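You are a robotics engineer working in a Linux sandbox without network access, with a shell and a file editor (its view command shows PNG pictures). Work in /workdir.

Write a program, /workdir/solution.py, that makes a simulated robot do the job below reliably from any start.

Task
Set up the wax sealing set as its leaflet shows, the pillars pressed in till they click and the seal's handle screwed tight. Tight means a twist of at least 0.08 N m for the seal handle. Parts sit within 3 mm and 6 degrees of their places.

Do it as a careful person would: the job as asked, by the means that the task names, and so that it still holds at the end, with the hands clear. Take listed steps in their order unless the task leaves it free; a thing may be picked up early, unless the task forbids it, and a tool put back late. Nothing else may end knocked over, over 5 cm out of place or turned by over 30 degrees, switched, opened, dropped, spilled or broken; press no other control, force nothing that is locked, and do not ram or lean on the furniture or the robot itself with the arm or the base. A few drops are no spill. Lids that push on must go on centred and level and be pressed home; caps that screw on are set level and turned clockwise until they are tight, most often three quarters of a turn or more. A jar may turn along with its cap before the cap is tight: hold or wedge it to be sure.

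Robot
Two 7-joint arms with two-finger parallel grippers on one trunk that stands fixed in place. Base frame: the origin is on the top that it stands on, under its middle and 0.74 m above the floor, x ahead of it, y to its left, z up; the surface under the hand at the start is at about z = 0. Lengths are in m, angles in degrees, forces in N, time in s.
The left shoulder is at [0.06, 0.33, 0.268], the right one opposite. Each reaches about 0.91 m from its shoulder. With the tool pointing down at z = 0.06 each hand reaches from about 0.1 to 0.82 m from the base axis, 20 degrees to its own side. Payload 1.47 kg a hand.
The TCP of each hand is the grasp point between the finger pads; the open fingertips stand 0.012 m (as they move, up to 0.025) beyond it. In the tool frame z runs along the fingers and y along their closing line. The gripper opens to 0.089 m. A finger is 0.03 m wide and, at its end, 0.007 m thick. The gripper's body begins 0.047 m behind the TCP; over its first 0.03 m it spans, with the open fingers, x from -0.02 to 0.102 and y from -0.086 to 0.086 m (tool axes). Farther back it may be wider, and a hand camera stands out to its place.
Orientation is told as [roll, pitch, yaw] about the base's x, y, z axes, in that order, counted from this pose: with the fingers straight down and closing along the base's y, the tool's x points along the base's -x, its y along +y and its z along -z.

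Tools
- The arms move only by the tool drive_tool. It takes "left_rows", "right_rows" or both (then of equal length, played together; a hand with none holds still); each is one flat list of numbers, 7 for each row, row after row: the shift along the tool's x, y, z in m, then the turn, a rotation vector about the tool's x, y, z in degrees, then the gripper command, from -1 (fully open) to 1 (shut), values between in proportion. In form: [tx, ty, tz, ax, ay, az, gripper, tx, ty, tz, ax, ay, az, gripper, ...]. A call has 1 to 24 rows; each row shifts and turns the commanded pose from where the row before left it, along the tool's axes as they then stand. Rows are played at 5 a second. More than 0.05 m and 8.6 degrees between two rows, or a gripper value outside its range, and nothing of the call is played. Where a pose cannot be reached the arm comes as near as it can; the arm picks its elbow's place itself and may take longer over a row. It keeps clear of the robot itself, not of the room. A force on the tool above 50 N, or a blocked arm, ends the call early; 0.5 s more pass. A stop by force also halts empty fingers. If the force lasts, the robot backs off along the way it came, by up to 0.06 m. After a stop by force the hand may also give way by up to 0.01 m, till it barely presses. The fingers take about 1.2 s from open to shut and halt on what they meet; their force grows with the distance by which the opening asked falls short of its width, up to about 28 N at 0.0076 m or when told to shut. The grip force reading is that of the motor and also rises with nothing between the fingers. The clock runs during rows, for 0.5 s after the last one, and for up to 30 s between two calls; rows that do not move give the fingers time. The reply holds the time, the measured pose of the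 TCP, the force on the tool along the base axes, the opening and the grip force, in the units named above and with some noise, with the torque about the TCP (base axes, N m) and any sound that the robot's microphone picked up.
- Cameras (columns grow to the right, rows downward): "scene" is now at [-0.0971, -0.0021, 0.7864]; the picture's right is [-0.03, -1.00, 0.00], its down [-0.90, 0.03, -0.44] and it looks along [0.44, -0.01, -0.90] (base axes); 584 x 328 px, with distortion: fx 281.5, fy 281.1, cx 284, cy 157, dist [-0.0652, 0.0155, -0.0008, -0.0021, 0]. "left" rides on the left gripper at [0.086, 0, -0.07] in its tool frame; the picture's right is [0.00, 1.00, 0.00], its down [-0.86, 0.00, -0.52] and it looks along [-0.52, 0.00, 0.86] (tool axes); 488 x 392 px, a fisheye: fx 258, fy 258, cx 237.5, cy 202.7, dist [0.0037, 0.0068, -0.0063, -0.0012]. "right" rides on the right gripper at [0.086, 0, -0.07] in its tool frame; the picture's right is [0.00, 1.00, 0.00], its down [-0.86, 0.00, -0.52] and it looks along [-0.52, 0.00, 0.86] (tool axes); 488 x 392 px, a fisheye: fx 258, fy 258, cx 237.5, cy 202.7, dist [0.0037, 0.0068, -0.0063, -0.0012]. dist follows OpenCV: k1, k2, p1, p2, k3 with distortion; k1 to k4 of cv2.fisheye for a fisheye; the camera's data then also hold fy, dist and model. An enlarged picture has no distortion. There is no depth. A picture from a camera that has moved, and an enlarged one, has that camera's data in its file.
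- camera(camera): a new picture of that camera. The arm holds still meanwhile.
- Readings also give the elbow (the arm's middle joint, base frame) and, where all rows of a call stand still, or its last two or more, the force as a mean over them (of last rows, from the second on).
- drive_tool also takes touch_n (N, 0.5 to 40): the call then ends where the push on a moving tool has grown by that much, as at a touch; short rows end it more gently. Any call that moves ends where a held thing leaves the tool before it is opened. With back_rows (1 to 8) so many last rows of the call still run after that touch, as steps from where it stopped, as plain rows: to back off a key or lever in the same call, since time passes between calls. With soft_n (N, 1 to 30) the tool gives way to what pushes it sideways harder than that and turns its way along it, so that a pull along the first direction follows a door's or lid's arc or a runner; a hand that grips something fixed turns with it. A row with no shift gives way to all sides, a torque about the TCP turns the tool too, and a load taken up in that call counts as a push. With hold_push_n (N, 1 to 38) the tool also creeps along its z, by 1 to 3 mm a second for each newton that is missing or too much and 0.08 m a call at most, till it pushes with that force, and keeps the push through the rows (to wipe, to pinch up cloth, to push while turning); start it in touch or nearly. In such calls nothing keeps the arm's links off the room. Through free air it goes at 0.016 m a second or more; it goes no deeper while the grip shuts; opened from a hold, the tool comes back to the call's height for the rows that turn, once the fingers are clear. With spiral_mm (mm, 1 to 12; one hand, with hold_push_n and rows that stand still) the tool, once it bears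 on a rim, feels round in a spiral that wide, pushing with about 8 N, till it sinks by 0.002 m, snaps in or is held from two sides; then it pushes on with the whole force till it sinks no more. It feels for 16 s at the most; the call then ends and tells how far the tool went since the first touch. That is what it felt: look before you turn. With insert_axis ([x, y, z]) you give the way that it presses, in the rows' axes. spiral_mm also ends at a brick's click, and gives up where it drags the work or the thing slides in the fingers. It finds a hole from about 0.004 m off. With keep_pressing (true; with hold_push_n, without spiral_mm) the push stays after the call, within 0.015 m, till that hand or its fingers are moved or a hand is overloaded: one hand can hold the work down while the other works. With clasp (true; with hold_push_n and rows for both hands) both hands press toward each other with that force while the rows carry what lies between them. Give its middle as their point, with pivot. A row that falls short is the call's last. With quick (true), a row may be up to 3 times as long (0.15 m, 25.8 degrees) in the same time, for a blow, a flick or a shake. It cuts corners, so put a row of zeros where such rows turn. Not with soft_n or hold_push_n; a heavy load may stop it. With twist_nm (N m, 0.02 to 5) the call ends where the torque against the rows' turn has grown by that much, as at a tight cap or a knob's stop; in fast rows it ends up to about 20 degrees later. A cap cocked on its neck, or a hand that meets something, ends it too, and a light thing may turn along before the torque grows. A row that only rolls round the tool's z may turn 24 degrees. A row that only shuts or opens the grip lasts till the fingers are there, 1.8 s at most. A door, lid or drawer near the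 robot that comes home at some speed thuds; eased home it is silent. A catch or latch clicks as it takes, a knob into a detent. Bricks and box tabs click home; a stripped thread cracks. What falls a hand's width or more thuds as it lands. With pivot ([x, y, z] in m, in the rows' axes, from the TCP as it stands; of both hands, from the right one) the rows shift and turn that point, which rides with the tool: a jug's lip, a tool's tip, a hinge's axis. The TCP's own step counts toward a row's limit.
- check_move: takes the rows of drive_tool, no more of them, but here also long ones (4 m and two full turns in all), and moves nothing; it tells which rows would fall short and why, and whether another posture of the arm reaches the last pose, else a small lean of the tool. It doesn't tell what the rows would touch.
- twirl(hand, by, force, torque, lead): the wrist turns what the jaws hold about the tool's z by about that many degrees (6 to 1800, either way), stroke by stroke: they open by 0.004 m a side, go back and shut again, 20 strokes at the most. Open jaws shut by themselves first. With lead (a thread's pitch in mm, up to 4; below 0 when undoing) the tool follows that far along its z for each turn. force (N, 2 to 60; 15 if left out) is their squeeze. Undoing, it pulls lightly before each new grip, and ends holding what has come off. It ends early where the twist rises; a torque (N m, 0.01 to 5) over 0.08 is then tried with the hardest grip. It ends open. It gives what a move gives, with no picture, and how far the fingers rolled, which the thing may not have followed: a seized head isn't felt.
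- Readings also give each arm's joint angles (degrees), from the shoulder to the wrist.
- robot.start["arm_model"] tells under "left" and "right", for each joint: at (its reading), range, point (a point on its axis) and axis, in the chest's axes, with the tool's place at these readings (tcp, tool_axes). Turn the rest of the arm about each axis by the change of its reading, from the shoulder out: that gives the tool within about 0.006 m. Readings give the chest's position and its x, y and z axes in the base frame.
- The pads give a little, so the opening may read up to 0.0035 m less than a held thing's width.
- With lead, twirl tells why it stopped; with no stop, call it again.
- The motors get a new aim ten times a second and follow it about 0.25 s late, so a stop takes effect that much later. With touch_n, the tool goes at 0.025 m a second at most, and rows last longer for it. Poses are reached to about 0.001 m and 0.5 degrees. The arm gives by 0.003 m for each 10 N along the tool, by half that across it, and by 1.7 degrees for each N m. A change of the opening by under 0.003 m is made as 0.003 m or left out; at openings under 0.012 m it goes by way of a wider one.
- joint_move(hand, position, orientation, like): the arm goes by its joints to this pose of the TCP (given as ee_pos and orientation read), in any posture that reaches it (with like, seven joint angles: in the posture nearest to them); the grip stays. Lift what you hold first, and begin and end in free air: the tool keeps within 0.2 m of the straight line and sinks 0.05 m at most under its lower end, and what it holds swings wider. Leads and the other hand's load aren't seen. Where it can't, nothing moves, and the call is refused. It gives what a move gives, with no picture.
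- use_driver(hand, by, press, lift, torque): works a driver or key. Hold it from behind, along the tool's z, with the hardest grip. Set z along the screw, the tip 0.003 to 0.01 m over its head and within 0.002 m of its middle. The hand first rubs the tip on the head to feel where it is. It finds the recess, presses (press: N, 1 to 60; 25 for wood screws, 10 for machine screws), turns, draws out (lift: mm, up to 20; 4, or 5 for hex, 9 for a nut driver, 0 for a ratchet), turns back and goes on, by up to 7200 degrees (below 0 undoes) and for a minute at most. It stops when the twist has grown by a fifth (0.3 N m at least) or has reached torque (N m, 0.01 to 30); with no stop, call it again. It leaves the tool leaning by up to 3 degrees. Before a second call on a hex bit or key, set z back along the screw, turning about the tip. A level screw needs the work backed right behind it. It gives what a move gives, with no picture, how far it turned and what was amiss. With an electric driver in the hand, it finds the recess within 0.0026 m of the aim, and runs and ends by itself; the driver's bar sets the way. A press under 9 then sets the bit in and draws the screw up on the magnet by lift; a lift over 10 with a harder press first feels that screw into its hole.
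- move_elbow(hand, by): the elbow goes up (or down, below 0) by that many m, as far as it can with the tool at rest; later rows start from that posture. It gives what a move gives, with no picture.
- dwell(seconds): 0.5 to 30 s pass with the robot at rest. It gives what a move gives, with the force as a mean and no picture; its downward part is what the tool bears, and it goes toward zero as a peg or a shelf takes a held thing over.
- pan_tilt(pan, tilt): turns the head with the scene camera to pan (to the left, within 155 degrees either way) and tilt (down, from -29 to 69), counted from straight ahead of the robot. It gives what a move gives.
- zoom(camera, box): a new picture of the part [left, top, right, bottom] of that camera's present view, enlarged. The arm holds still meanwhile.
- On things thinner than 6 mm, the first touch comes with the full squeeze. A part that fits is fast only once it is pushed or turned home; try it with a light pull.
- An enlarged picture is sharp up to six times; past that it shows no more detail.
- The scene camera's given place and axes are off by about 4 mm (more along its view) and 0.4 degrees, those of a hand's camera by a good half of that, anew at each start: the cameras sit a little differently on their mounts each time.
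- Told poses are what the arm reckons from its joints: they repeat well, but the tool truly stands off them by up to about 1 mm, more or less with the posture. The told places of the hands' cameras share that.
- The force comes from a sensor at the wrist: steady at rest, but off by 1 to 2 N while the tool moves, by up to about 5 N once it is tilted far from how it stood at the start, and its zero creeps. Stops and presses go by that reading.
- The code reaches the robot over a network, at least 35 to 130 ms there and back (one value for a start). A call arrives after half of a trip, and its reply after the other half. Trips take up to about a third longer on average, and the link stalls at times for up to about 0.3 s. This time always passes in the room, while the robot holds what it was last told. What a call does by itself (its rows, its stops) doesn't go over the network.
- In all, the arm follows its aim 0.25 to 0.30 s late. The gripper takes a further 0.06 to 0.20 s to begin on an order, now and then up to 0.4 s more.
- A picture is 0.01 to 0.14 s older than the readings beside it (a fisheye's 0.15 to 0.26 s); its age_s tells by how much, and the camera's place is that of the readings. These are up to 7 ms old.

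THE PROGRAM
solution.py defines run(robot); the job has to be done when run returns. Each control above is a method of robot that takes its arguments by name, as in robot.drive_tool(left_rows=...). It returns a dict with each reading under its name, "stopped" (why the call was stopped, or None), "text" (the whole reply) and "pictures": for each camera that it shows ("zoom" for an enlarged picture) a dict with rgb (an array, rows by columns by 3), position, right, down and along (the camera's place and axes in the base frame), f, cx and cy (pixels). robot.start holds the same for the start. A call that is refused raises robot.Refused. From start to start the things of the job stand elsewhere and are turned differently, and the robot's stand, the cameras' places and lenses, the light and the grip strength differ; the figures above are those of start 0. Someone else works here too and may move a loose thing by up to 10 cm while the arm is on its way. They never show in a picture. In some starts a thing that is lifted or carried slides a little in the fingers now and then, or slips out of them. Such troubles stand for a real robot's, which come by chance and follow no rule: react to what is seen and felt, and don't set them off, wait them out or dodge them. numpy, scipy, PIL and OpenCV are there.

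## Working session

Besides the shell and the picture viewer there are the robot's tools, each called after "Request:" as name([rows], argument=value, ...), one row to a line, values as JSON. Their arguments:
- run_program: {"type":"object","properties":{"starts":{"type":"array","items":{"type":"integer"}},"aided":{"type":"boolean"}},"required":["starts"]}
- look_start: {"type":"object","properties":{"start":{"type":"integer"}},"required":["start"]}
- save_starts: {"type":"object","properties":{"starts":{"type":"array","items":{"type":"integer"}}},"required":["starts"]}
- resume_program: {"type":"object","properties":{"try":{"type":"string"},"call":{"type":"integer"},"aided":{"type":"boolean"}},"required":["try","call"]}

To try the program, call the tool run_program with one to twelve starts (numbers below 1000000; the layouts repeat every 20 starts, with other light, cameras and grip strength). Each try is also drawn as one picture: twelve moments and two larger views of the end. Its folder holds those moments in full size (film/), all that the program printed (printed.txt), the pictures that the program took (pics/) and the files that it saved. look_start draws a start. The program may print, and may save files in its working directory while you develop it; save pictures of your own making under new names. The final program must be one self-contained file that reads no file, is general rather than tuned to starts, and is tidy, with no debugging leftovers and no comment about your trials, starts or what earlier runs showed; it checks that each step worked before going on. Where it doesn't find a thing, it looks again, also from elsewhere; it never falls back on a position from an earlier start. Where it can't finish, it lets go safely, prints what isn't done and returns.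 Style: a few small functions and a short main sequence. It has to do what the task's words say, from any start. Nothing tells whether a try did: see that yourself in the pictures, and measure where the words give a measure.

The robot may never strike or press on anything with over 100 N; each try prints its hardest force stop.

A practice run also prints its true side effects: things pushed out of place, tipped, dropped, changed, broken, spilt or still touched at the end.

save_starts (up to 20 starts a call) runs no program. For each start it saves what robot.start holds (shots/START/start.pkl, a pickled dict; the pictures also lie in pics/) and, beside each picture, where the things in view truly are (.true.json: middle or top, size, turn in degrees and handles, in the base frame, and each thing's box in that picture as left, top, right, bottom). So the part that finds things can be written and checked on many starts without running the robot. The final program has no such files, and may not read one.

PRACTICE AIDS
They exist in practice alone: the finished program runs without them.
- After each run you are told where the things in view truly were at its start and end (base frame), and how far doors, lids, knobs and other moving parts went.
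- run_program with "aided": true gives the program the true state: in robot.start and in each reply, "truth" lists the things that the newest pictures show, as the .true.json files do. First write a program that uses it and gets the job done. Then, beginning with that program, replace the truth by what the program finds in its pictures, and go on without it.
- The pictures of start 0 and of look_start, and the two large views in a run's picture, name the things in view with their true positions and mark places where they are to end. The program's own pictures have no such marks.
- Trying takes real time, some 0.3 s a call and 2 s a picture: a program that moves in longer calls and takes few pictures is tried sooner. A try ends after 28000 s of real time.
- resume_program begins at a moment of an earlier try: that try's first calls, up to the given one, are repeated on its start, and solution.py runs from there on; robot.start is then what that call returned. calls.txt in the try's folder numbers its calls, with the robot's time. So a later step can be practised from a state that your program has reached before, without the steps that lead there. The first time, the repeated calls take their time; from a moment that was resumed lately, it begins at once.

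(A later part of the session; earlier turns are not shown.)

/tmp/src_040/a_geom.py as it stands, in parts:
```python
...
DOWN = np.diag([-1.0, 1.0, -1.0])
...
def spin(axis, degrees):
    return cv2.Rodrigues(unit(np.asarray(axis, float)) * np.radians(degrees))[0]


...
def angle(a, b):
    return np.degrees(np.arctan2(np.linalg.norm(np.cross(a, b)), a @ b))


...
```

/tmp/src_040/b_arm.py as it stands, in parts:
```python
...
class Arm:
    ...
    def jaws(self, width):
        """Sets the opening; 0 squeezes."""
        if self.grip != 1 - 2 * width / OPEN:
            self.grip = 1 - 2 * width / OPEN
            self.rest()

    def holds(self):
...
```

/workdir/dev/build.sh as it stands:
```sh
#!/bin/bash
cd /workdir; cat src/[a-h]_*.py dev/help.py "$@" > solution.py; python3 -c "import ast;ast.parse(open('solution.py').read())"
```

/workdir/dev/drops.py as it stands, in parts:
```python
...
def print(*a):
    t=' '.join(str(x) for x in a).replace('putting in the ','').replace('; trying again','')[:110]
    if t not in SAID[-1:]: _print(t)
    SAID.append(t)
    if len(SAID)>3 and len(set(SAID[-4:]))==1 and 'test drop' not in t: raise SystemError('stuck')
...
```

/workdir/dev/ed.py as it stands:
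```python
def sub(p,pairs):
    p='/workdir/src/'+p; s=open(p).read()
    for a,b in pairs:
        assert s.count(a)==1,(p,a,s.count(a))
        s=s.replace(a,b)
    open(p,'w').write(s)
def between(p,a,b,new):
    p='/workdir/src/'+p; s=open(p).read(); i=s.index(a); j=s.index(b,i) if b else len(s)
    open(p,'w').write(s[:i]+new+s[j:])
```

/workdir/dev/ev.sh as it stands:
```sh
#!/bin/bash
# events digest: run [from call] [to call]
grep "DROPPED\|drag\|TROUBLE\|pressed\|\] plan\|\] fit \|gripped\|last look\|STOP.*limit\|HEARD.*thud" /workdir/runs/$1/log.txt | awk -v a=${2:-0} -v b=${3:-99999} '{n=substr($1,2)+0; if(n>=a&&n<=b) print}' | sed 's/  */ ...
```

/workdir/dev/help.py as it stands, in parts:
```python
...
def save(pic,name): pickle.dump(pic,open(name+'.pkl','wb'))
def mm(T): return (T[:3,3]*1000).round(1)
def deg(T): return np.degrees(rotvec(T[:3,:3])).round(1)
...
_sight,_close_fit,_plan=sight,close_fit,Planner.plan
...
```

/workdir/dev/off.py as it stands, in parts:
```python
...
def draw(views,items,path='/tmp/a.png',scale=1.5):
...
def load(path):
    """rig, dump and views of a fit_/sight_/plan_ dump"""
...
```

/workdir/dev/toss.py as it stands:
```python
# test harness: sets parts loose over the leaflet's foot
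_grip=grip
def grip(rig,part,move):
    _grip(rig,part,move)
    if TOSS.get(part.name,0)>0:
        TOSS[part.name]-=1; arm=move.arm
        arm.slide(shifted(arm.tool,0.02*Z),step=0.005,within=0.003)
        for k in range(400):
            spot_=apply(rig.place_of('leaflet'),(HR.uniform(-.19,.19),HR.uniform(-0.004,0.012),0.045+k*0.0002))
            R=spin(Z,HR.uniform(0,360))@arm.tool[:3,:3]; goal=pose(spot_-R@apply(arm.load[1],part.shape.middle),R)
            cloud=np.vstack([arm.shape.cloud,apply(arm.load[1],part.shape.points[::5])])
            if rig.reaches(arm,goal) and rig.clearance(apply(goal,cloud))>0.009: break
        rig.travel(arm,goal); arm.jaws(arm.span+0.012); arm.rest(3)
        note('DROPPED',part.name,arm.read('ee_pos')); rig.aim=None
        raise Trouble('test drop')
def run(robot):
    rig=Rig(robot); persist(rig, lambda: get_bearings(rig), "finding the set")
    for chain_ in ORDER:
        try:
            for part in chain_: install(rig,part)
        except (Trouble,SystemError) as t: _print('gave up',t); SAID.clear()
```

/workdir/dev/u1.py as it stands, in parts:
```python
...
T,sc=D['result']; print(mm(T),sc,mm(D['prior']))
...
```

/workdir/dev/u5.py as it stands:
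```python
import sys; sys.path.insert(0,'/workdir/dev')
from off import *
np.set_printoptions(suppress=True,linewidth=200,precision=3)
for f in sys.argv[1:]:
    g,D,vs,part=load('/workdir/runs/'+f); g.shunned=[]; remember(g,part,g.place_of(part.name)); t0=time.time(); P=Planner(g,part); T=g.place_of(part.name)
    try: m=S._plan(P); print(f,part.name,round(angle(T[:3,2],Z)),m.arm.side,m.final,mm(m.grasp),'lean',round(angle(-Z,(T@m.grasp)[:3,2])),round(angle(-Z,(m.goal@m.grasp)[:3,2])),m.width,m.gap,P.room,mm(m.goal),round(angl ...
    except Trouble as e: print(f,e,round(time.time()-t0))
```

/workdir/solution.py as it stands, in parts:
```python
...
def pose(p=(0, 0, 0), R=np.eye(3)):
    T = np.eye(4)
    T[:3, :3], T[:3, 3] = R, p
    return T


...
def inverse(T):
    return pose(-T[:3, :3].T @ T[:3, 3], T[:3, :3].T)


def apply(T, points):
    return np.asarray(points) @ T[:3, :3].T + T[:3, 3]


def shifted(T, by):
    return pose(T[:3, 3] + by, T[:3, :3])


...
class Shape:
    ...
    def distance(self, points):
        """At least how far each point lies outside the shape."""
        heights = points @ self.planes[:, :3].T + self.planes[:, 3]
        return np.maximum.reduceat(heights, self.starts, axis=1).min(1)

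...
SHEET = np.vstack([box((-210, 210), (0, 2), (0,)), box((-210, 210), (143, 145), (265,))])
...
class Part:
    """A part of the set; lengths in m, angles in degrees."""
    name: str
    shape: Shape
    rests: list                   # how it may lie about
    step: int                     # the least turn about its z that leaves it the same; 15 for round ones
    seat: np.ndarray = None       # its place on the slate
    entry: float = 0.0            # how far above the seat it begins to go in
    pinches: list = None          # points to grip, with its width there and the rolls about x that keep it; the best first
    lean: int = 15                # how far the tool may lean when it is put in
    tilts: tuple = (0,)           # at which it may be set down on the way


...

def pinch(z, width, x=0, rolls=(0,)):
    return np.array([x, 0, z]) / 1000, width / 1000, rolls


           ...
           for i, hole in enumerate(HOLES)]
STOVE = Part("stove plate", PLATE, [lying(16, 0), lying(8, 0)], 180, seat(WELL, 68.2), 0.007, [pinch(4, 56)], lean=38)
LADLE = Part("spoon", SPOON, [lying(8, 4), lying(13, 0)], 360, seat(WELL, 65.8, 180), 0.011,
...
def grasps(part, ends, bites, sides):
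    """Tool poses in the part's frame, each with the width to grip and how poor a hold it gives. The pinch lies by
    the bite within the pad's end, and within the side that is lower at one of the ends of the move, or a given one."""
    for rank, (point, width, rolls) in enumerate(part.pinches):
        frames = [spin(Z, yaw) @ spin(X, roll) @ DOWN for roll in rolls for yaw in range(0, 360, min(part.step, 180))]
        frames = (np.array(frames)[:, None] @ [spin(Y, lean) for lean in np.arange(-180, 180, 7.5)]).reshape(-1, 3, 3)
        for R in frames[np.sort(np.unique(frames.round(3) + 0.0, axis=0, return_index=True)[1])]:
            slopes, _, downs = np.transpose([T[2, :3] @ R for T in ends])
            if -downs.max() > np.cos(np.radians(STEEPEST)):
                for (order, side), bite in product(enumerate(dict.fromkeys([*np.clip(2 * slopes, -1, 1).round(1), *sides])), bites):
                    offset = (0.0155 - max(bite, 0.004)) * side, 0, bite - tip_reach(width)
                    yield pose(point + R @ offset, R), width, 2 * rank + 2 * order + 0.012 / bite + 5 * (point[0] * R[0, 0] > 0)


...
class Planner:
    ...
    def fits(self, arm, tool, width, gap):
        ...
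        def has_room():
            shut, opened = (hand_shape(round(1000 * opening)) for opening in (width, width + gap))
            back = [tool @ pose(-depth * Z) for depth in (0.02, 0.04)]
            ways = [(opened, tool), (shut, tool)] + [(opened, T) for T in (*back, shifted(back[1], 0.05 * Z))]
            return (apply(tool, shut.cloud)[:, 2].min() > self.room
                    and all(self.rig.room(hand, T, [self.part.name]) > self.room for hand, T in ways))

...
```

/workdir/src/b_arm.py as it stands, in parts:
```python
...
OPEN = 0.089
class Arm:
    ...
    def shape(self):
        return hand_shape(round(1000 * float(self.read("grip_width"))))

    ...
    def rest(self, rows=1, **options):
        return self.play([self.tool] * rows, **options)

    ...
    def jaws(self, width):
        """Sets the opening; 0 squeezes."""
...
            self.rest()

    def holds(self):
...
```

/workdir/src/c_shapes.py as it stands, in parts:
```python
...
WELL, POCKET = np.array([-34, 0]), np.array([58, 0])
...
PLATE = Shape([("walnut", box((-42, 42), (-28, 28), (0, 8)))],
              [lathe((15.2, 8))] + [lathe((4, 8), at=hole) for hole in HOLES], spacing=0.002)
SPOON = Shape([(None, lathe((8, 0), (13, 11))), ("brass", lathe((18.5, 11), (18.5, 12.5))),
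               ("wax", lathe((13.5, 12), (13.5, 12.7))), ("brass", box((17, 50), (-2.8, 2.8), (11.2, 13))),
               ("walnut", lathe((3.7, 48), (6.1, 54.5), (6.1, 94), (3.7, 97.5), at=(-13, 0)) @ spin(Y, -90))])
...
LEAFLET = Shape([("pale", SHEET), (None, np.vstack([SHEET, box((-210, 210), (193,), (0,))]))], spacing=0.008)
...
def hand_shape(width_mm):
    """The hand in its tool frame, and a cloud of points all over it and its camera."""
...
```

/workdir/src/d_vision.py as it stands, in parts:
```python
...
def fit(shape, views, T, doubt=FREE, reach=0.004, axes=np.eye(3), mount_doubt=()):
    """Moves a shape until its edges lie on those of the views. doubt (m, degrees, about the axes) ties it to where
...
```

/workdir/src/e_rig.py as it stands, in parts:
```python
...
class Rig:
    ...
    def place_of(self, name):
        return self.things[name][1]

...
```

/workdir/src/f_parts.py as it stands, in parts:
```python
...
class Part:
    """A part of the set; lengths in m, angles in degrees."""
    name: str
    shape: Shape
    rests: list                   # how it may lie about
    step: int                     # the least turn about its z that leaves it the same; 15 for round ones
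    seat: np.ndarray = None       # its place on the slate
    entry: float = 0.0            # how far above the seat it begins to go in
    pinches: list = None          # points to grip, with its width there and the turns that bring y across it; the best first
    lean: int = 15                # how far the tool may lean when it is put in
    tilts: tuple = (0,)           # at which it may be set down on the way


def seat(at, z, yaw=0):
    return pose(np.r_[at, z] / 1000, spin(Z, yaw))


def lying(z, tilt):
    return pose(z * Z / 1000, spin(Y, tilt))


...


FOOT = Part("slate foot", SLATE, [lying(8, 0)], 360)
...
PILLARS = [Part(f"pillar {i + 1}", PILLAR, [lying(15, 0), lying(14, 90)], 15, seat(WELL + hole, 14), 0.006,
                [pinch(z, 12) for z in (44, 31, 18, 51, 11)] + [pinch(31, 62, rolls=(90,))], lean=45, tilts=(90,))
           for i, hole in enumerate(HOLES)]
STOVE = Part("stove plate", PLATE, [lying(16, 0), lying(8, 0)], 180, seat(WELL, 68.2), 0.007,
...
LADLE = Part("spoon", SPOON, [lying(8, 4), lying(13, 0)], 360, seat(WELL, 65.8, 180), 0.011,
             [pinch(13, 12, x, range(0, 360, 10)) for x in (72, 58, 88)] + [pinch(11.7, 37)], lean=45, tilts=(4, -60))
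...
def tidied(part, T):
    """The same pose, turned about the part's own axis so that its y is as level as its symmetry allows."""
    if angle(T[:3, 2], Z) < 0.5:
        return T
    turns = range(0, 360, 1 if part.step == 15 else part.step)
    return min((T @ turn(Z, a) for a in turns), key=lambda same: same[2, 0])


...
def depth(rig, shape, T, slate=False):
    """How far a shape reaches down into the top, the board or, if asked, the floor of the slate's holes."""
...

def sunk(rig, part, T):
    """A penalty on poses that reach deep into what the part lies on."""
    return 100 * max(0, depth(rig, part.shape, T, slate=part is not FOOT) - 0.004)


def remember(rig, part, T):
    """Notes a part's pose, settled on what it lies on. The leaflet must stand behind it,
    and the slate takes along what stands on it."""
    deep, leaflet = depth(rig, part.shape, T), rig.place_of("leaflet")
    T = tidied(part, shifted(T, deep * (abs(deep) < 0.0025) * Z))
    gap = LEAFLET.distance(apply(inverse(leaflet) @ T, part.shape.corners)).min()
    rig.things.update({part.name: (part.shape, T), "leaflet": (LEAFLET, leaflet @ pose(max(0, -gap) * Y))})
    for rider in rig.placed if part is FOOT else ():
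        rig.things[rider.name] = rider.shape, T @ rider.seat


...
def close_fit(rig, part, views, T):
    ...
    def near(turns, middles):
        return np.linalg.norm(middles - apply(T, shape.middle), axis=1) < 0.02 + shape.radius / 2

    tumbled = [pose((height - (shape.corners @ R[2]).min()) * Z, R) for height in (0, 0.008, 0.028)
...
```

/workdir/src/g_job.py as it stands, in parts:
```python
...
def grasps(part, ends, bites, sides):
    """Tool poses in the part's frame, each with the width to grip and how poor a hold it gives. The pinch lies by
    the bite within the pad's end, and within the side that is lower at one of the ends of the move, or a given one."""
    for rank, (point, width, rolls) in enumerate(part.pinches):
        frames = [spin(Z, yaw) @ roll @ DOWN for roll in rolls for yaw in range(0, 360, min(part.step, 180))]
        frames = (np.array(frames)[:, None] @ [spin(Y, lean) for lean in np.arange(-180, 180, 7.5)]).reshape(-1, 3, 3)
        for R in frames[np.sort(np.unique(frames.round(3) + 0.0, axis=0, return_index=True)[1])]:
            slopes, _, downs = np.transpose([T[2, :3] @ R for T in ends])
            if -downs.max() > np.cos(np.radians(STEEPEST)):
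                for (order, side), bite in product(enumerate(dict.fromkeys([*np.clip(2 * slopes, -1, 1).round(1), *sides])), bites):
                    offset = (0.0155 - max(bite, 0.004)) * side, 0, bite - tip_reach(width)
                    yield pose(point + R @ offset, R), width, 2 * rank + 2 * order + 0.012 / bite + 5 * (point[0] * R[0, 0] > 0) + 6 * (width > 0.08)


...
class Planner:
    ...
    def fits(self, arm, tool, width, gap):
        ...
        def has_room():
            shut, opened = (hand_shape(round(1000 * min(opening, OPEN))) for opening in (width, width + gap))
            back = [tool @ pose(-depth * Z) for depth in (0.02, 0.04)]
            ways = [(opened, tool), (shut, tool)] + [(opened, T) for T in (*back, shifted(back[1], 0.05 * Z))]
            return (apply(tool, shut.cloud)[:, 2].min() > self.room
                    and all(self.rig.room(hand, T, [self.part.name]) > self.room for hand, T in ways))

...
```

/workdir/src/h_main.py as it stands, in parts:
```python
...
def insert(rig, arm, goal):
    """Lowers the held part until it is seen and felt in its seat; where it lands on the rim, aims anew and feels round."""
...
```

```bash
cd /workdir && python3 - <<'E'
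import sys; sys.path.insert(0,'dev')
from ed import *
sub('f_parts.py',[('''def pinch(z, width, x=0, rolls=(0,)):
    return np.array([x, 0, z]) / 1000, width / 1000, rolls
''','''def pinch(z, width, x=0, rolls=(0,), axis=X):
    return np.array([x, 0, z]) / 1000, width / 1000, [spin(axis, roll) for roll in rolls]
'''),
('''STOVE = Part("stove plate", PLATE, [lying(16, 0), lying(8, 0)], 180, seat(WELL, 68.2), 0.007, [pinch(4, 56)], lean=38)''',
'''STOVE = Part("stove plate", PLATE, [lying(16, 0), lying(8, 0)], 180, seat(WELL, 68.2), 0.007,
             [pinch(4, 56), pinch(4, 84, rolls=(90,), axis=Z)], lean=38)'''),
('with its width there and the rolls about x that keep it; the best first','with its width there and the turns that bring y across it; the best first')])
sub('g_job.py',[('spin(Z, yaw) @ spin(X, roll) @ DOWN','spin(Z, yaw) @ roll @ DOWN'),
('hand_shape(round(1000 * opening)) for opening','hand_shape(round(1000 * min(opening, OPEN))) for opening'),
('2 * rank + 2 * order + 0.012 / bite + 5 * (point[0] * R[0, 0] > 0)','2 * rank + 2 * order + 0.012 / bite + 5 * (point[0] * R[0, 0] > 0) + 6 * (width > 0.08)')])
sub('b_arm.py',[('''        if self.grip != 1 - 2 * width / OPEN:
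            self.grip = 1 - 2 * width / OPEN
            self.rest()
''','''        grip = max(-1.0, 1 - 2 * width / OPEN)
        if self.grip != grip:
            self.grip = grip
            self.rest()
''')])
E
sed -i 's/except Trouble: out.append(f.FAIL({time.time()-t0:.0f}s).); break/except Trouble: m=None\n        if m is None: out.append("FAIL"); break/' dev/t10.py
ls runs/044_start14/plan_* runs/044_start19/plan_* | head -40 | tr '\n' ' '; cat dev/off.py
```

```text
runs/044_start14/plan_1009.pkl runs/044_start14/plan_105.pkl runs/044_start14/plan_1067.pkl runs/044_start14/plan_122.pkl runs/044_start14/plan_138.pkl runs/044_start14/plan_172.pkl runs/044_start14/plan_189.pkl runs/044_start14/plan_207.pkl runs/044_start14/plan_229.pkl runs/044_start14/plan_259.pkl runs/044_start14/plan_279.pkl runs/044_start14/plan_297.pkl runs/044_start14/plan_315.pkl runs/044_start14/plan_333.pkl runs/044_start14/plan_352.pkl runs/044_start14/plan_370.pkl runs/044_start14/plan_384.pkl runs/044_start14/plan_427.pkl runs/044_start14/plan_441.pkl runs/044_start14/plan_45.pkl runs/044_start14/plan_466.pkl runs/044_start14/plan_489.pkl runs/044_start14/plan_539.pkl runs/044_start14/plan_566.pkl runs/044_start14/plan_601.pkl runs/044_start14/plan_631.pkl runs/044_start14/plan_649.pkl runs/044_start14/plan_668.pkl runs/044_start14/plan_687.pkl runs/044_start14/plan_706.pkl runs/044_start14/plan_726.pkl runs/044_start14/plan_744.pkl runs/044_start14/plan_763.pkl runs/044_start14/plan_784.pkl runs/044_start14/plan_803.pkl runs/044_start14/plan_825.pkl runs/044_start14/plan_843.pkl runs/044_start14/plan_861.pkl runs/044_start14/plan_880.pkl runs/044_start14/plan_899.pkl import sys,json,pickle,glob,time,numpy as np
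sys.path.insert(0,'/workdir')
import solution as S
from solution import *
from PIL import Image
S.note=lambda *a:None
def pic(path):
    d=json.load(open(path[:-4]+'.json')); d={k:(np.array(v) if isinstance(v,list) else v) for k,v in d.items()}
    d['rgb']=np.array(Image.open(path).convert('RGB')); return d
def truths(s):
    out={}
    for f in glob.glob(f'/workdir/shots/{s%20}/pics/*.true.json'):
        for t in json.load(open(f))['things']: out[t['name'],tuple(t['centre'])]=t
    return list(out.values())
def tr(s,name): return [t for t in truths(s) if name in t['name']]
def ckpt(run,call=None):
    fs=sorted(glob.glob(f'/workdir/runs/{run}/ck_*.pkl'),key=lambda f:int(f.split('ck_')[1][:-4]))
    fs=[f for f in fs if call is None or int(f.split('ck_')[1][:-4])<=call]
    class Rb:
        Refused=Exception
        def dwell(s,**k): return s.start
    r=Rb(); r.start=pickle.load(open(fs[-1],'rb'))['start']
    return restore(r,fs[-1])
def zooms(run):
    """call number -> picture file"""
    calls=[l.split() for l in open(f'/workdir/runs/{run}/calls.txt')]
    return dict(zip([int(c[0]) for c in calls if c[-1]=='zoom'],sorted(glob.glob(f'/workdir/runs/{run}/pics/*_zoom.png'),key=lambda f:int(f.split('/')[-1].split('_')[0]))))
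def views_at(run,call,rig,subject,side,n=2):
    z=zooms(run); ks=[k for k in z if k<=call][-n:]
    return [View(pic(z[k]),rig.mounts[side],rig.tints[side],rig.screens(subject)) for k in ks]
def draw(views,items,path='/tmp/a.png',scale=1.5):
    ims=[]
    for v in views:
        im=cv2.resize(v.rgb.clip(0,255).astype('uint8'),None,fx=scale,fy=scale)
        for (shape,T),c in zip(items,[(0,255,0),(255,0,255),(0,255,255),(255,255,0)]):
            p,_=shape.outline(apply(inverse(T),v.camera[:3,3]))
            for x,y in (v.pixels(apply(T,p))+0.5)*scale: cv2.circle(im,(int(x),int(y)),1,c,-1)
        ims.append(im)
    h=max(i.shape[0] for i in ims)
    Image.fromarray(np.hstack([np.pad(i,((0,h-i.shape[0]),(0,0),(0,0))) for i in ims])).save(path)
def shp(n): return Shape(n,spacing=1) if isinstance(n,list) else SHAPES[n] if isinstance(n,str) else hand_shape(n)
def load(path):
    """rig, dump and views of a fit_/sight_/plan_ dump"""
    import os
    D=pickle.load(open(path,'rb')); run=path.split('/')[-2]
    g=ckpt(run); g.things={k:(shp(s),T) for k,(s,T) in D['things'].items()}; g.mounts,g.tints,g.head,g.last=D['mounts'],D['tints'],D['head'],D['last']
    for a,l in zip(g.arms,D['loads']):
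        a.load=l and (next(p for p in PARTS if p.name==l[0]),l[1]); a.span=l[2] if l else 0
    g.shunned=[(g.arms[s=='right'],T) for s,T in D['shunned']]
    vs=[View(p,m,t,[(shp(s),T) for s,T in sc]) for p,m,t,sc in D.get('raw',[])]
    part=next((p for p in PARTS+[FOOT] if p.name==D.get('part')),None)
    return g,D,vs,part
S.DUMP=False
```

```bash
cd /workdir && sed -i 's/try: m=S._plan(P); print/try:\n        m=S._plan(P)\n        if m is None: print(f,"no plan",round(time.time()-t0)); continue\n        print/' dev/u5.py && dev/build.sh dev/none.py && python3 dev/u5.py 044_start14/plan_{105,122,229,352,370}.pkl $(cd runs; ls 044_start19/plan_*.pkl | sort -t_ -k3 -n | head -8) 2>&1 | cut -c1-200
```

```text
044_start14/plan_105.pkl stove plate 38 right True [0.  1.6 8.7] lean 23 15 0.084 0.018 0.0008 [271.6 -88.5  76.2] 0 0
044_start14/plan_122.pkl stove plate 30 right True [0.  1.6 8.7] lean 15 15 0.084 0.018 0.0008 [271.6 -88.5  76.2] 0 0
044_start14/plan_229.pkl stove plate 22 right True [-0.  -2.1  7.7] lean 7 15 0.084 0.018 0.0008 [271.6 -88.5  76.2] 0 0
044_start14/plan_352.pkl stove plate 0 right True [ 0.   0.  15.1] lean 0 0 0.084 0.018 0.0008 [271.6 -88.5  76.2] 0 0
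044_start14/plan_370.pkl stove plate 0 right True [ 0.   0.  15.1] lean 0 0 0.084 0.018 0.0008 [271.6 -88.5  76.2] 0 0
044_start19/plan_47.pkl stove plate 0 right True [ 0.   0.  15.7] lean 0 0 0.056 0.018 0.0008 [361.2 -70.5  76.2] 0 0
044_start19/plan_70.pkl stove plate 20 right True [-0.  -2.1  7.7] lean 5 15 0.084 0.018 0.0008 [361.2 -70.5  76.2] 0 0
044_start19/plan_84.pkl stove plate 20 right True [-0.  -2.1  7.7] lean 5 15 0.084 0.018 0.0008 [361.2 -70.5  76.2] 0 0
044_start19/plan_127.pkl stove plate 6 right True [-0.  -2.3 15.1] lean 6 0 0.084 0.018 0.0008 [361.2 -70.5  76.2] 0 0
044_start19/plan_140.pkl stove plate 0 right True [ 0.   0.  15.1] lean 0 0 0.084 0.018 0.0008 [361.2 -70.5  76.2] 0 0
044_start19/plan_154.pkl stove plate 0 right True [ 0.   0.  15.1] lean 0 0 0.084 0.018 0.0008 [361.2 -70.5  76.2] 0 0
044_start19/plan_167.pkl stove plate 0 right True [ 0.   0.  15.1] lean 0 0 0.084 0.018 0.0008 [361.2 -70.5  76.2] 0 0
044_start19/plan_180.pkl stove plate 0 right True [ 0.   0.  15.1] lean 0 0 0.084 0.018 0.0008 [361.2 -70.5  76.2] 0 0
```

```bash
cd /workdir && cat > dev/p.py <<'E'
DROP={}; TOSS={'stove plate':1,'spoon':1}; ORDER=[[*PILLARS,STOVE,LADLE]]; RESUME=None
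E
dev/build.sh dev/p.py dev/drops.py dev/toss.py
```

```text
(no output)
```

Request:
run_program(starts=[19,14])

```text
start 19: the program ran to its end; ended at 1300 s after 696 calls; force stops 0; side effects: none; picture: runs/045_start19/film.png
truly, at the start (base frame, m): slate foot middle [0.328, -0.06, 0.018], turned 162.0 degrees; tea light middle [0.326, 0.25, 0.008], turned 88.0 degrees; stove plate middle [0.246, 0.152, 0.02], turned -89.0 degrees; melting spoon middle [0.326, -0.263, 0.024], turned 105.0 degrees; seal die middle [0.183, -0.195, 0.02], turned 110.0 degrees; brass pillar middle [0.345, 0.19, 0.046], turned -89.0 degrees; brass pillar middle [0.346, 0.145, 0.046], turned -89.0 degrees; brass pillar middle [0.347, 0.1, 0.046], turned -89.0 degrees; brass pillar middle [0.347, 0.055, 0.046], turned -89.0 degrees; seal handle middle [0.399, -0.31, 0.019], turned 96.0 degrees; sealing leaflet middle [0.56, -0.029, 0.133], turned -92.0 degrees; sealing project board middle [0.29, -0.081, 0.012], turned -89.0 degrees; painting cloth middle [0.311, 0.407, 0.02], its own corners [[0.293, 0.404, 0.001], [0.252, 0.326, 0.007], [0.356, 0.377, 0.001], [0.405, 0.513, 0.018]], 29% lying open
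truly, at the end (base frame, m): slate foot middle [0.328, -0.059, 0.018], turned 163.0 degrees; tea light middle [0.326, 0.25, 0.008], turned 88.0 degrees; stove plate middle [0.361, -0.07, 0.08], turned 163.0 degrees; melting spoon middle [0.399, -0.083, 0.083], turned -18.0 degrees; seal die middle [0.183, -0.195, 0.02], turned 110.0 degrees; brass pillar middle [0.386, -0.097, 0.052], turned -99.0 degrees; brass pillar middle [0.336, -0.041, 0.052], turned 170.0 degrees; brass pillar middle [0.324, -0.078, 0.052], turned 55.0 degrees; brass pillar middle [0.397, -0.06, 0.052], turned -89.0 degrees; seal handle middle [0.404, -0.309, 0.019], turned 27.0 degrees; sealing project board middle [0.29, -0.081, 0.012], turned -89.0 degrees; sealing leaflet middle [0.604, -0.034, 0.133], turned -90.0 degrees; painting cloth middle [0.311, 0.407, 0.02], its own corners [[0.293, 0.404, 0.001], [0.252, 0.326, 0.007], [0.356, 0.377, 0.001], [0.405, 0.513, 0.018]], 29% lying open; address label middle [0.287, 0.632, 0.075], turned -90.0 degrees
pillar 4: the left hand was stopped: stopped in row 5 (left hand): the held thing left the tool; the commanded
pillar 4: pillar 4 does not click with this end down
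stove plate: test drop
spoon: test drop
spoon: the spoon is no longer where it was
spoon: the fingers missed the spoon

start 14: the program ran to its end; ended at 687 s after 428 calls; force stops 0; side effects: none; picture: runs/045_start14/film.png
truly, at the start (base frame, m): slate foot middle [0.274, -0.124, 0.018], turned -90.0 degrees; tea light middle [0.254, 0.016, 0.016], turned -90.0 degrees; stove plate middle [0.254, 0.11, 0.02], turned -90.0 degrees; melting spoon middle [0.377, -0.151, 0.015], turned 73.0 degrees; seal die middle [0.193, -0.165, 0.02], turned 55.0 degrees; brass pillar middle [0.354, 0.146, 0.046], turned -90.0 degrees; brass pillar middle [0.354, 0.101, 0.046], turned -90.0 degrees; brass pillar middle [0.354, 0.056, 0.046], turned -90.0 degrees; brass pillar middle [0.354, 0.011, 0.046], turned -90.0 degrees; seal handle middle [0.339, -0.377, 0.019], turned 40.0 degrees; sealing leaflet middle [0.534, -0.174, 0.133], turned -92.0 degrees; sealing project board middle [0.294, -0.124, 0.012], turned -90.0 degrees; painting cloth middle [0.311, 0.357, 0.02], its own corners [[0.293, 0.354, 0.001], [0.252, 0.276, 0.007], [0.356, 0.327, 0.001], [0.405, 0.463, 0.018]], 29% lying open
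truly, at the end (base frame, m): slate foot middle [0.274, -0.124, 0.018], turned -90.0 degrees; tea light middle [0.254, 0.016, 0.016], turned -90.0 degrees; stove plate middle [0.275, -0.09, 0.08], turned -90.0 degrees; melting spoon middle [0.275, -0.051, 0.083], turned 90.0 degrees; seal die middle [0.193, -0.165, 0.02], turned 55.0 degrees; brass pillar middle [0.255, -0.122, 0.052], turned -88.0 degrees; brass pillar middle [0.293, -0.122, 0.052], turned -84.0 degrees; brass pillar middle [0.293, -0.058, 0.052], turned 5.0 degrees; brass pillar middle [0.255, -0.058, 0.052], turned -176.0 degrees; seal handle middle [0.339, -0.377, 0.019], turned 40.0 degrees; sealing project board middle [0.294, -0.124, 0.012], turned -90.0 degrees; sealing leaflet middle [0.538, -0.174, 0.133], turned -92.0 degrees
stove plate: test drop
spoon: test drop
```

```bash
cd /workdir && dev/ev.sh 045_start19 380; grep bearings runs/045_start19/log.txt | cut -c1-400
```

```text
[380] gripped [0.2295, 0.0522, 0.0356] w 0.0115 F [-0.1, -0.1, 0.8]
[392] fit pillar 4 [183.3 -4.6 13.4] 90.3 0.69
[392] plan left True [-23.7 0. 51.4] [0. -45. 0.] 0.012 0.018 [325. -78.5 22.]
[400] last look [0. 0. -0.7] 0.76 1.0
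[403] gripped [0.209, 0.0393, 0.0377] w 0.0115 F [0.4, 0.0, 0.1]
[426] fit pillar 4 [323.9 -78.9 22.4] 0.0 0.77
[444] pressed 12 [-1.3 2.5 27.3] [0.1 0.8 1.7] True
[454] fit stove plate [245.4 152.5 15.7] 0.0 0.73
[454] plan right True [0. 0. 15.7] [0. 0. 0.] 0.056 0.018 [361.3 -70.4 76.2]
[457] last look [0.1 -0.3 0.] 0.76 1.0
[461] gripped [0.2455, 0.1524, 0.0327] w 0.056 F [0.0, 0.4, 0.4]
[467] DROPPED stove plate [0.4644 -0.0915 0.1113]
[467] TROUBLE stove plate test drop
[480] fit stove plate [444.7 -100.8 39.6] 66.5 0.33
[484] fit stove plate [451.5 -88.6 12.5] 25.5 0.74
[495] fit stove plate [451.3 -88.8 11.9] 25.3 0.76
[495] plan right True [-0. -3.2 7.4] [11.8 11.8 -89.4] 0.084 0.018 [361.3 -70.4 76.2]
[497] last look [0.2 -0.2 -0.1] 0.71 0.86
[500] gripped [0.4517, -0.0881, 0.0218] w 0.0841 F [-1.9, 0.6, 5.2]
[530] fit stove plate [361.7 -68.7 76.2] 0.0 0.8
[536] fit spoon [336.8 -300. 10.2] 8.7 0.75
[536] plan right True [74.4 0. 30.9] [0. 7.5 0.] 0.012 0.018 [361.3 -70.4 73.8]
[541] last look [0.1 -0.5 -0.] 0.87 1.0
[545] gripped [0.3182, -0.2334, 0.0499] w 0.0128 F [0.1, 0.1, 0.4]
[553] DROPPED spoon [0.4757 0.0769 0.0877]
[553] TROUBLE spoon test drop
[564] fit spoon [463.3 26.6 2.6] 17.6 0.72
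[564] plan right True [58.1 0. 33.7] [0. 15. 0.] 0.012 0.01 [361.3 -70.4 73.8]
[572] last look [3. 3.2 -1.2] 0.23 1.0
[572] TROUBLE spoon the spoon is no longer where it was
[580] fit spoon [463.8 26.7 0.8] 4.1 0.59
[589] fit spoon [463.7 26.6 0.7] 4.0 0.6
[589] plan right True [50.6 0. 36.7] [-68.9 0. 166.3] 0.012 0.018 [361.3 -70.4 73.8]
[599] last look [-0.4 1.5 0.1] 0.55 1.0
[602] gripped [0.4924, 0.0308, 0.0584] w 0.0301 F [-0.8, 0.1, 1.7]
[603] TROUBLE spoon the fingers missed the spoon
[612] fit spoon [464. 26.7 1.3] 4.5 0.54
[619] fit spoon [463.7 26.5 0.9] 4.4 0.54
[619] plan left True [57.3 0. 31.1] [0. -7.5 0.] 0.012 0.018 [361.3 -70.4 73.8]
[625] last look [0.1 0.4 0.] 0.53 1.0
[628] gripped [0.5121, 0.048, 0.0608] w 0.0275 F [-3.2, 1.1, 2.6]
[629] TROUBLE spoon the fingers missed the spoon
[639] fit spoon [463.8 26.4 0.9] 4.2 0.78
[644] fit spoon [463.8 26.4 0.9] 4.2 0.78
[644] drag left [460.8 96.6 42.] [-13. -22. 0.] 0.009331682311273891
[651] dragged 1216.2 z [0.4481, 0.0743, 0.0394] w 0.0 F [0.2, 0.9, 2.7]
[658] fit spoon [453.2 5.2 0.9] 4.3 0.82
[658] plan right True [71. 0. 33.] [0. 0. 0.] 0.012 0.018 [361.3 -70.4 73.8]
[667] last look [1. -0.8 0.1] 0.78 1.0
[671] gripped [0.4515, 0.0794, 0.0284] w 0.0128 F [-0.2, -0.2, 0.2]
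[696] fit spoon [362.3 -70.4 72.6] 0.0 0.78
[40] bearings {'table': (0, 0, 0, 0), 'trunk': (0, 0, 0, 0), 'board': (290, -82, 0, -89), 'holders': (290, -82, 0, -89), 'leaflet': (470, -27, 0, -91), 'wall': (0, -79, 0, 0), 'slate foot': (329, -60, 8, 162), 'stove plate': (245, 151, 17, -88), 'tea light': (328, 250, 2, 126), 'spoon': (336, -302, 10, 106), 'handle': (396, -277, 15, -66), 'die': (183, -196, 7, -162), 'pillar 1': (349, 56, 12, -63
```

View /workdir/runs/045_start19/film.png

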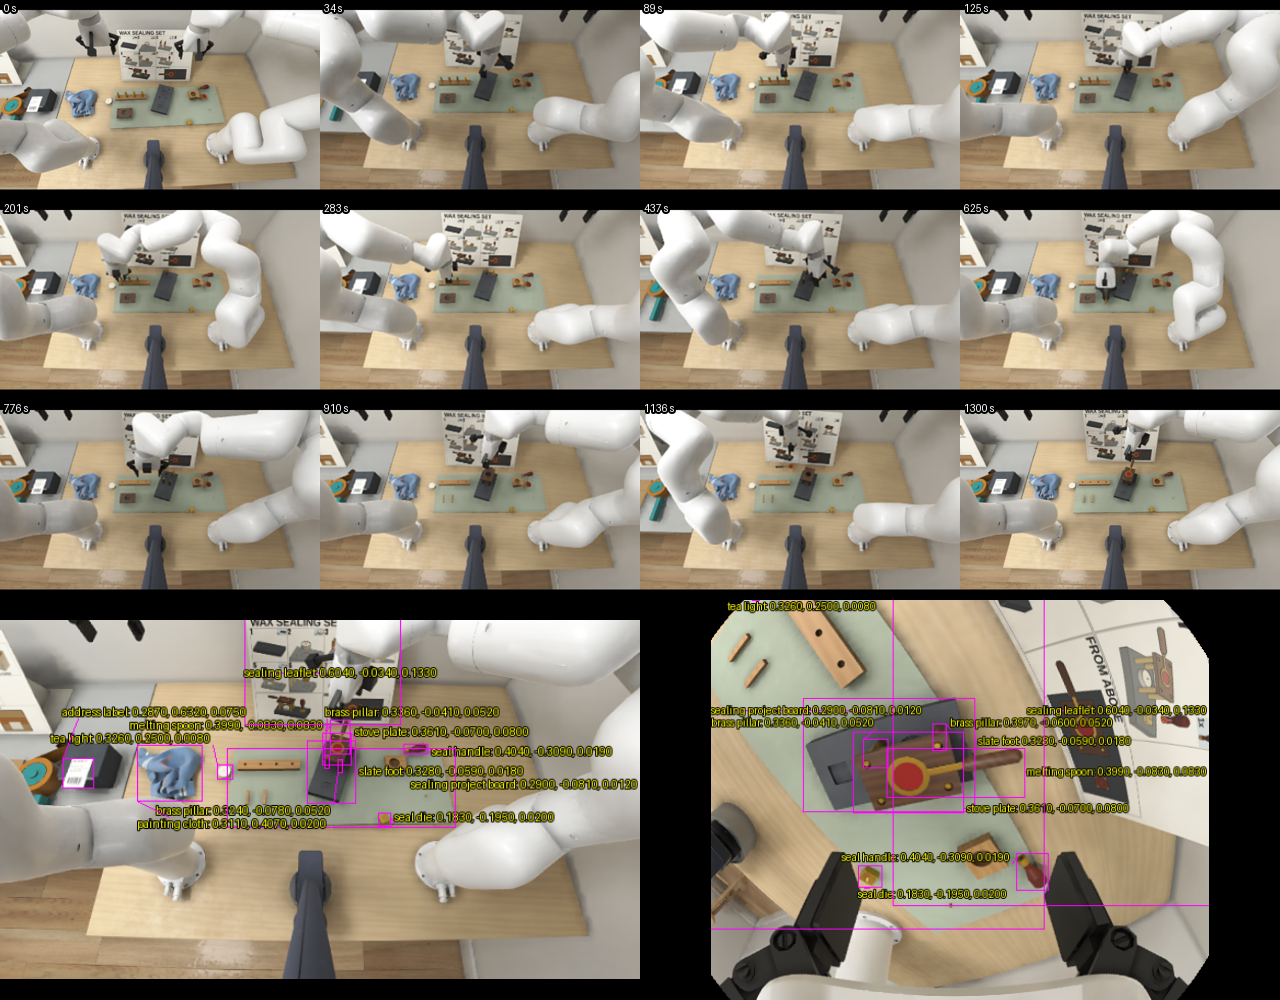

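```bash
cd /workdir && cat dev/u1.py dev/u2.py; ls runs/045_start19/fit_5* runs/045_start19/fit_6*; python3 - <<'E'
import sys; sys.path.insert(0,'/workdir/dev')
from off import *
np.set_printoptions(suppress=True,linewidth=200,precision=3)
ims=[]
for k in (564,589,619):
    g,D,vs,part=load(f'/workdir/runs/045_start19/fit_{k}.pkl'); T,s=D['result']
    print(k,mm(T),T[:3,0],s,mm(g.place_of('leaflet')),len(vs))
    draw(vs[-2:],[(part.shape,T),(LEAFLET,g.place_of('leaflet'))],f'/tmp/a{k}.png',1.0); ims.append(np.array(Image.open(f'/tmp/a{k}.png')))
w=max(i.shape[1] for i in ims)
Image.fromarray(np.vstack([np.pad(i,((0,0),(0,w-i.shape[1]),(0,0))) for i in ims])).save('/tmp/a.png')
E
```

```text
import sys; sys.path.insert(0,'/workdir/dev')
from off import *
g,D,vs,part=load(sys.argv[1])
T,sc=D['result']; print(mm(T),sc,mm(D['prior']))
T2,s2=fit(part.shape,vs,D['prior']); print(mm(T2),angle(T2[:3,2],Z),s2)
draw(vs,[(part.shape,T),(part.shape,T2)])
import sys; sys.path.insert(0,'/workdir/dev')
from off import *
np.set_printoptions(suppress=True,linewidth=200)
for f in sys.argv[1:]:
    g,D,vs,part=load('/workdir/runs/'+f)
    T,sc=D['result']; t0=time.time()
    T2,s2=S._close_fit(g,part,vs,D['prior'])
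    print(f,part.name,'old',mm(T),round(angle(T[:3,2],Z),1),round(sc,2),'new',mm(T2),round(angle(T2[:3,2],Z),1),round(s2,2),round(time.time()-t0,1))
runs/045_start19/fit_530.pkl
runs/045_start19/fit_536.pkl
runs/045_start19/fit_564.pkl
runs/045_start19/fit_580.pkl
runs/045_start19/fit_589.pkl
runs/045_start19/fit_612.pkl
runs/045_start19/fit_619.pkl
runs/045_start19/fit_639.pkl
runs/045_start19/fit_644.pkl
runs/045_start19/fit_658.pkl
runs/045_start19/fit_696.pkl
564 [463.3  26.6   2.6] [ 0.755 -0.591  0.284] 0.7237821212570721 [469.5 -27.    0.2] 2
589 [463.7  26.6   0.7] [ 0.999 -0.047  0.002] 0.5979621166451572 [508.6 -28.    0.2] 4
619 [463.7  26.5   0.9] [ 0.947  0.319 -0.029] 0.5418729616421004 [528.2 -28.5   0.2] 4
```

View /tmp/a.png

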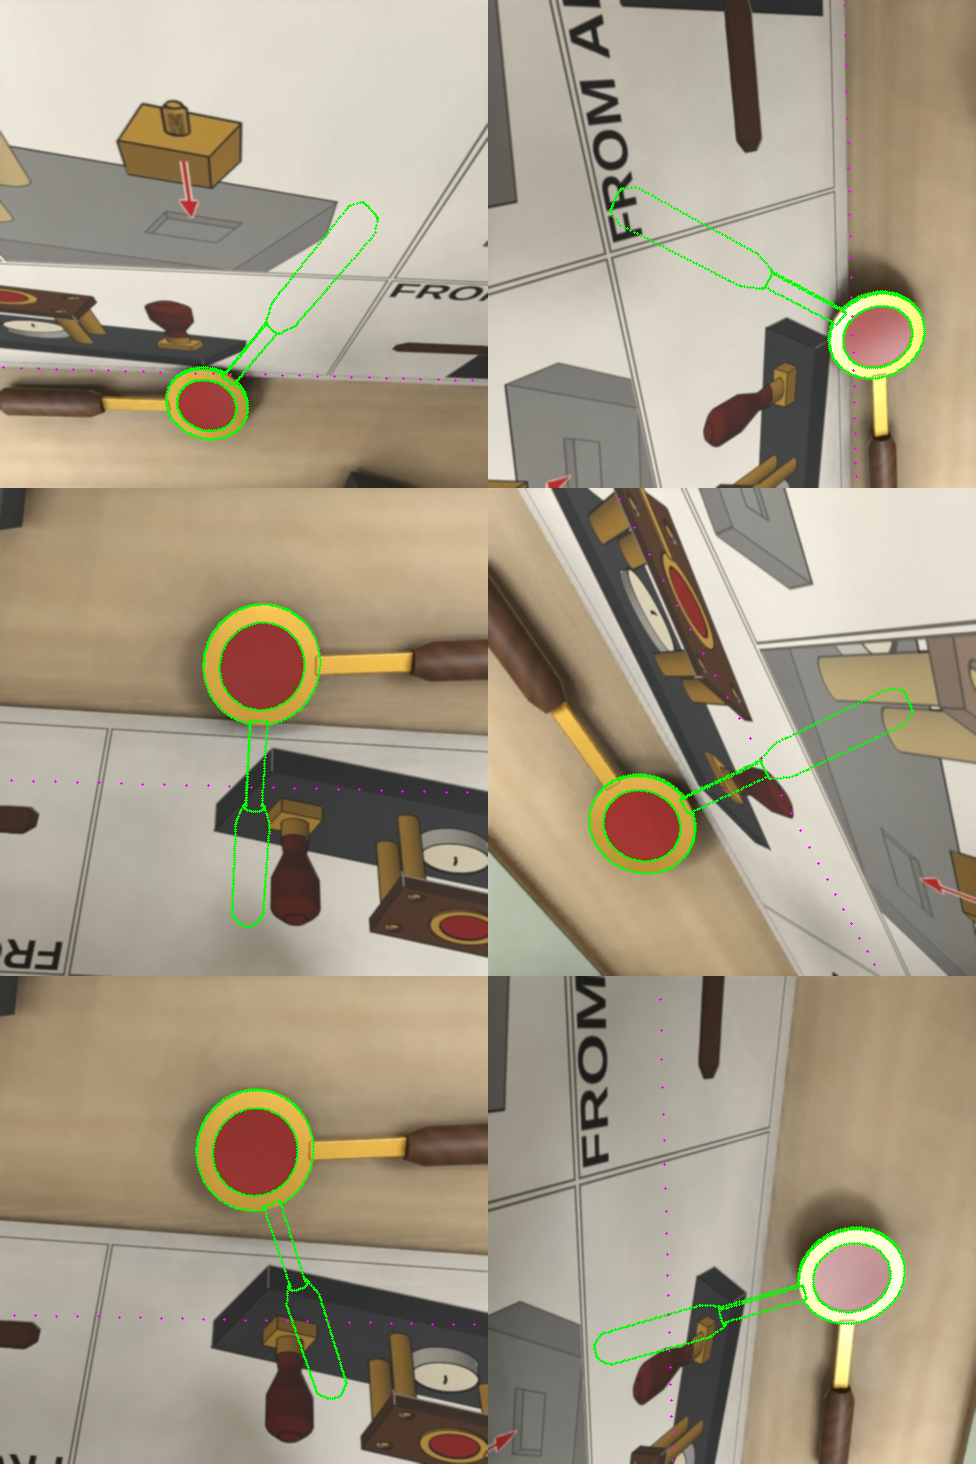

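```bash
cd /workdir && python3 - <<'E'
import sys; sys.path.insert(0,'dev')
from ed import *
between('f_parts.py','def sunk(rig, part, T):','    for rider in rig.placed','''def intrusion(rig, shape, T):
    """How far a shape reaches into the leaflet from its front or its sides."""
    up_the_sheet = 0.2 * (SHEET[-1] - SHEET[-5])
    return max(0, -LEAFLET.distance(apply(inverse(rig.place_of("leaflet")) @ T, shape.corners) + up_the_sheet).min())


def sunk(rig, part, T):
    """A penalty on poses that reach deep into what the part lies on, or into the leaflet."""
    return (100 * max(0, depth(rig, part.shape, T, slate=part is not FOOT) - 0.004)
            + 10 * max(0, intrusion(rig, part.shape, T) - 0.012))


def remember(rig, part, T):
    """Notes a part's pose, settled on what it lies on. The leaflet must stand behind it,
    and the slate takes along what stands on it."""
    deep = depth(rig, part.shape, T)
    T = tidied(part, shifted(T, deep * (abs(deep) < 0.0025) * Z))
    rig.things[part.name] = part.shape, T
    rig.things["leaflet"] = LEAFLET, rig.place_of("leaflet") @ pose(intrusion(rig, part.shape, T) * Y)
''')
sub('f_parts.py',[('< 0.02 + shape.radius / 2\n','< 0.02 + shape.radius / 2 + 2 * shape.middle[0]\n')])
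E
dev/build.sh dev/none.py; python3 -c "
import solution as S; print(S.SHEET, S.SHEET[-1]-S.SHEET[-5], [round(p.shape.middle[0],4) for p in S.PARTS+[S.FOOT]])"; python3 dev/u2.py 045_start19/fit_{564,580,589,612,619,639,644,658,696,536,495,484}.pkl
```

```text
[[-0.21   0.     0.   ]
 [-0.21   0.002  0.   ]
 [ 0.21   0.     0.   ]
 [ 0.21   0.002  0.   ]
 [-0.21   0.143  0.265]
 [-0.21   0.145  0.265]
 [ 0.21   0.143  0.265]
 [ 0.21   0.145  0.265]] [0.    0.143 0.265] [np.float64(0.0), np.float64(0.0), np.float64(0.0), np.float64(0.0), np.float64(0.0), np.float64(0.0), np.float64(0.0395), np.float64(0.0), np.float64(0.0), np.float64(0.0)]
045_start19/fit_564.pkl spoon old [463.3  26.6   2.6] 17.6 0.72 new [463.3  26.7   2.6] 17.3 0.78 5.3
045_start19/fit_580.pkl spoon old [463.8  26.7   0.8] 4.1 0.59 new [463.8  26.6   0.8] 4.2 0.81 5.4
045_start19/fit_589.pkl spoon old [463.7  26.6   0.7] 4.0 0.6 new [463.7  26.6   0.7] 4.3 0.82 12.3
045_start19/fit_612.pkl spoon old [464.   26.7   1.3] 4.5 0.54 new [463.9  26.7   1.2] 4.3 0.77 5.2
045_start19/fit_619.pkl spoon old [463.7  26.5   0.9] 4.4 0.54 new [463.7  26.5   0.9] 4.3 0.8 12.4
045_start19/fit_639.pkl spoon old [463.8  26.4   0.9] 4.2 0.78 new [463.8  26.4   0.9] 4.2 0.78 5.5
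045_start19/fit_644.pkl spoon old [463.8  26.4   0.9] 4.2 0.78 new [463.8  26.4   0.9] 4.2 0.78 12.7
045_start19/fit_658.pkl spoon old [453.2   5.2   0.9] 4.3 0.82 new [453.2   5.2   0.9] 4.3 0.82 6.0
045_start19/fit_696.pkl spoon old [362.3 -70.4  72.6] 0.0 0.78 new [361.4 -73.6  70.4] 13.5 0.76 6.1
045_start19/fit_536.pkl spoon old [ 336.8 -300.    10.2] 8.7 0.75 new [ 336.8 -300.    10.2] 8.7 0.75 5.3
045_start19/fit_495.pkl stove plate old [451.3 -88.8  11.9] 25.3 0.76 new [451.3 -88.8  11.9] 25.3 0.76 3.1
045_start19/fit_484.pkl stove plate old [451.5 -88.6  12.5] 25.5 0.74 new [451.5 -88.6  12.5] 25.5 0.74 6.7
```

```bash
cd /workdir && python3 - <<'E'
import sys; sys.path.insert(0,'/workdir/dev')
from off import *
np.set_printoptions(suppress=True,linewidth=200,precision=3)
g,D,vs,part=load('/workdir/runs/045_start19/fit_696.pkl'); T,s=D['result']
print('prior',mm(D['prior']),deg(D['prior']),'old',mm(T),deg(T), 'free from old',[ (mm(a),round(angle(a[:3,2],Z),1),round(b,2)) for a,b in [fit(SPOON,vs,T)]])
bad=None
for i in range(6):
    T2,s2=S._close_fit(g,part,vs,D['prior']); print(mm(T2),round(angle(T2[:3,2],Z),1),round(s2,2))
    if angle(T2[:3,2],Z)>5: bad=T2
draw(vs,[(SPOON,T)]+([(SPOON,bad)] if bad is not None else []),scale=1.6)
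E
```

```text
prior [361.3 -70.6  74.1] [ -0.1   0.  -17.6] old [362.3 -70.4  72.6] [ -0.   -0.  -17.8] free from old [(array([361.5, -73.4,  70.5]), np.float64(12.5), np.float64(0.75))]
[362.3 -70.4  72.6] 0.0 0.78
[362.3 -70.4  72.6] 0.0 0.78
[362.3 -70.4  72.6] 0.0 0.78
[362.3 -70.4  72.6] 0.0 0.78
[362.3 -70.4  72.6] 0.0 0.78
[362.3 -70.4  72.6] 0.0 0.78
```

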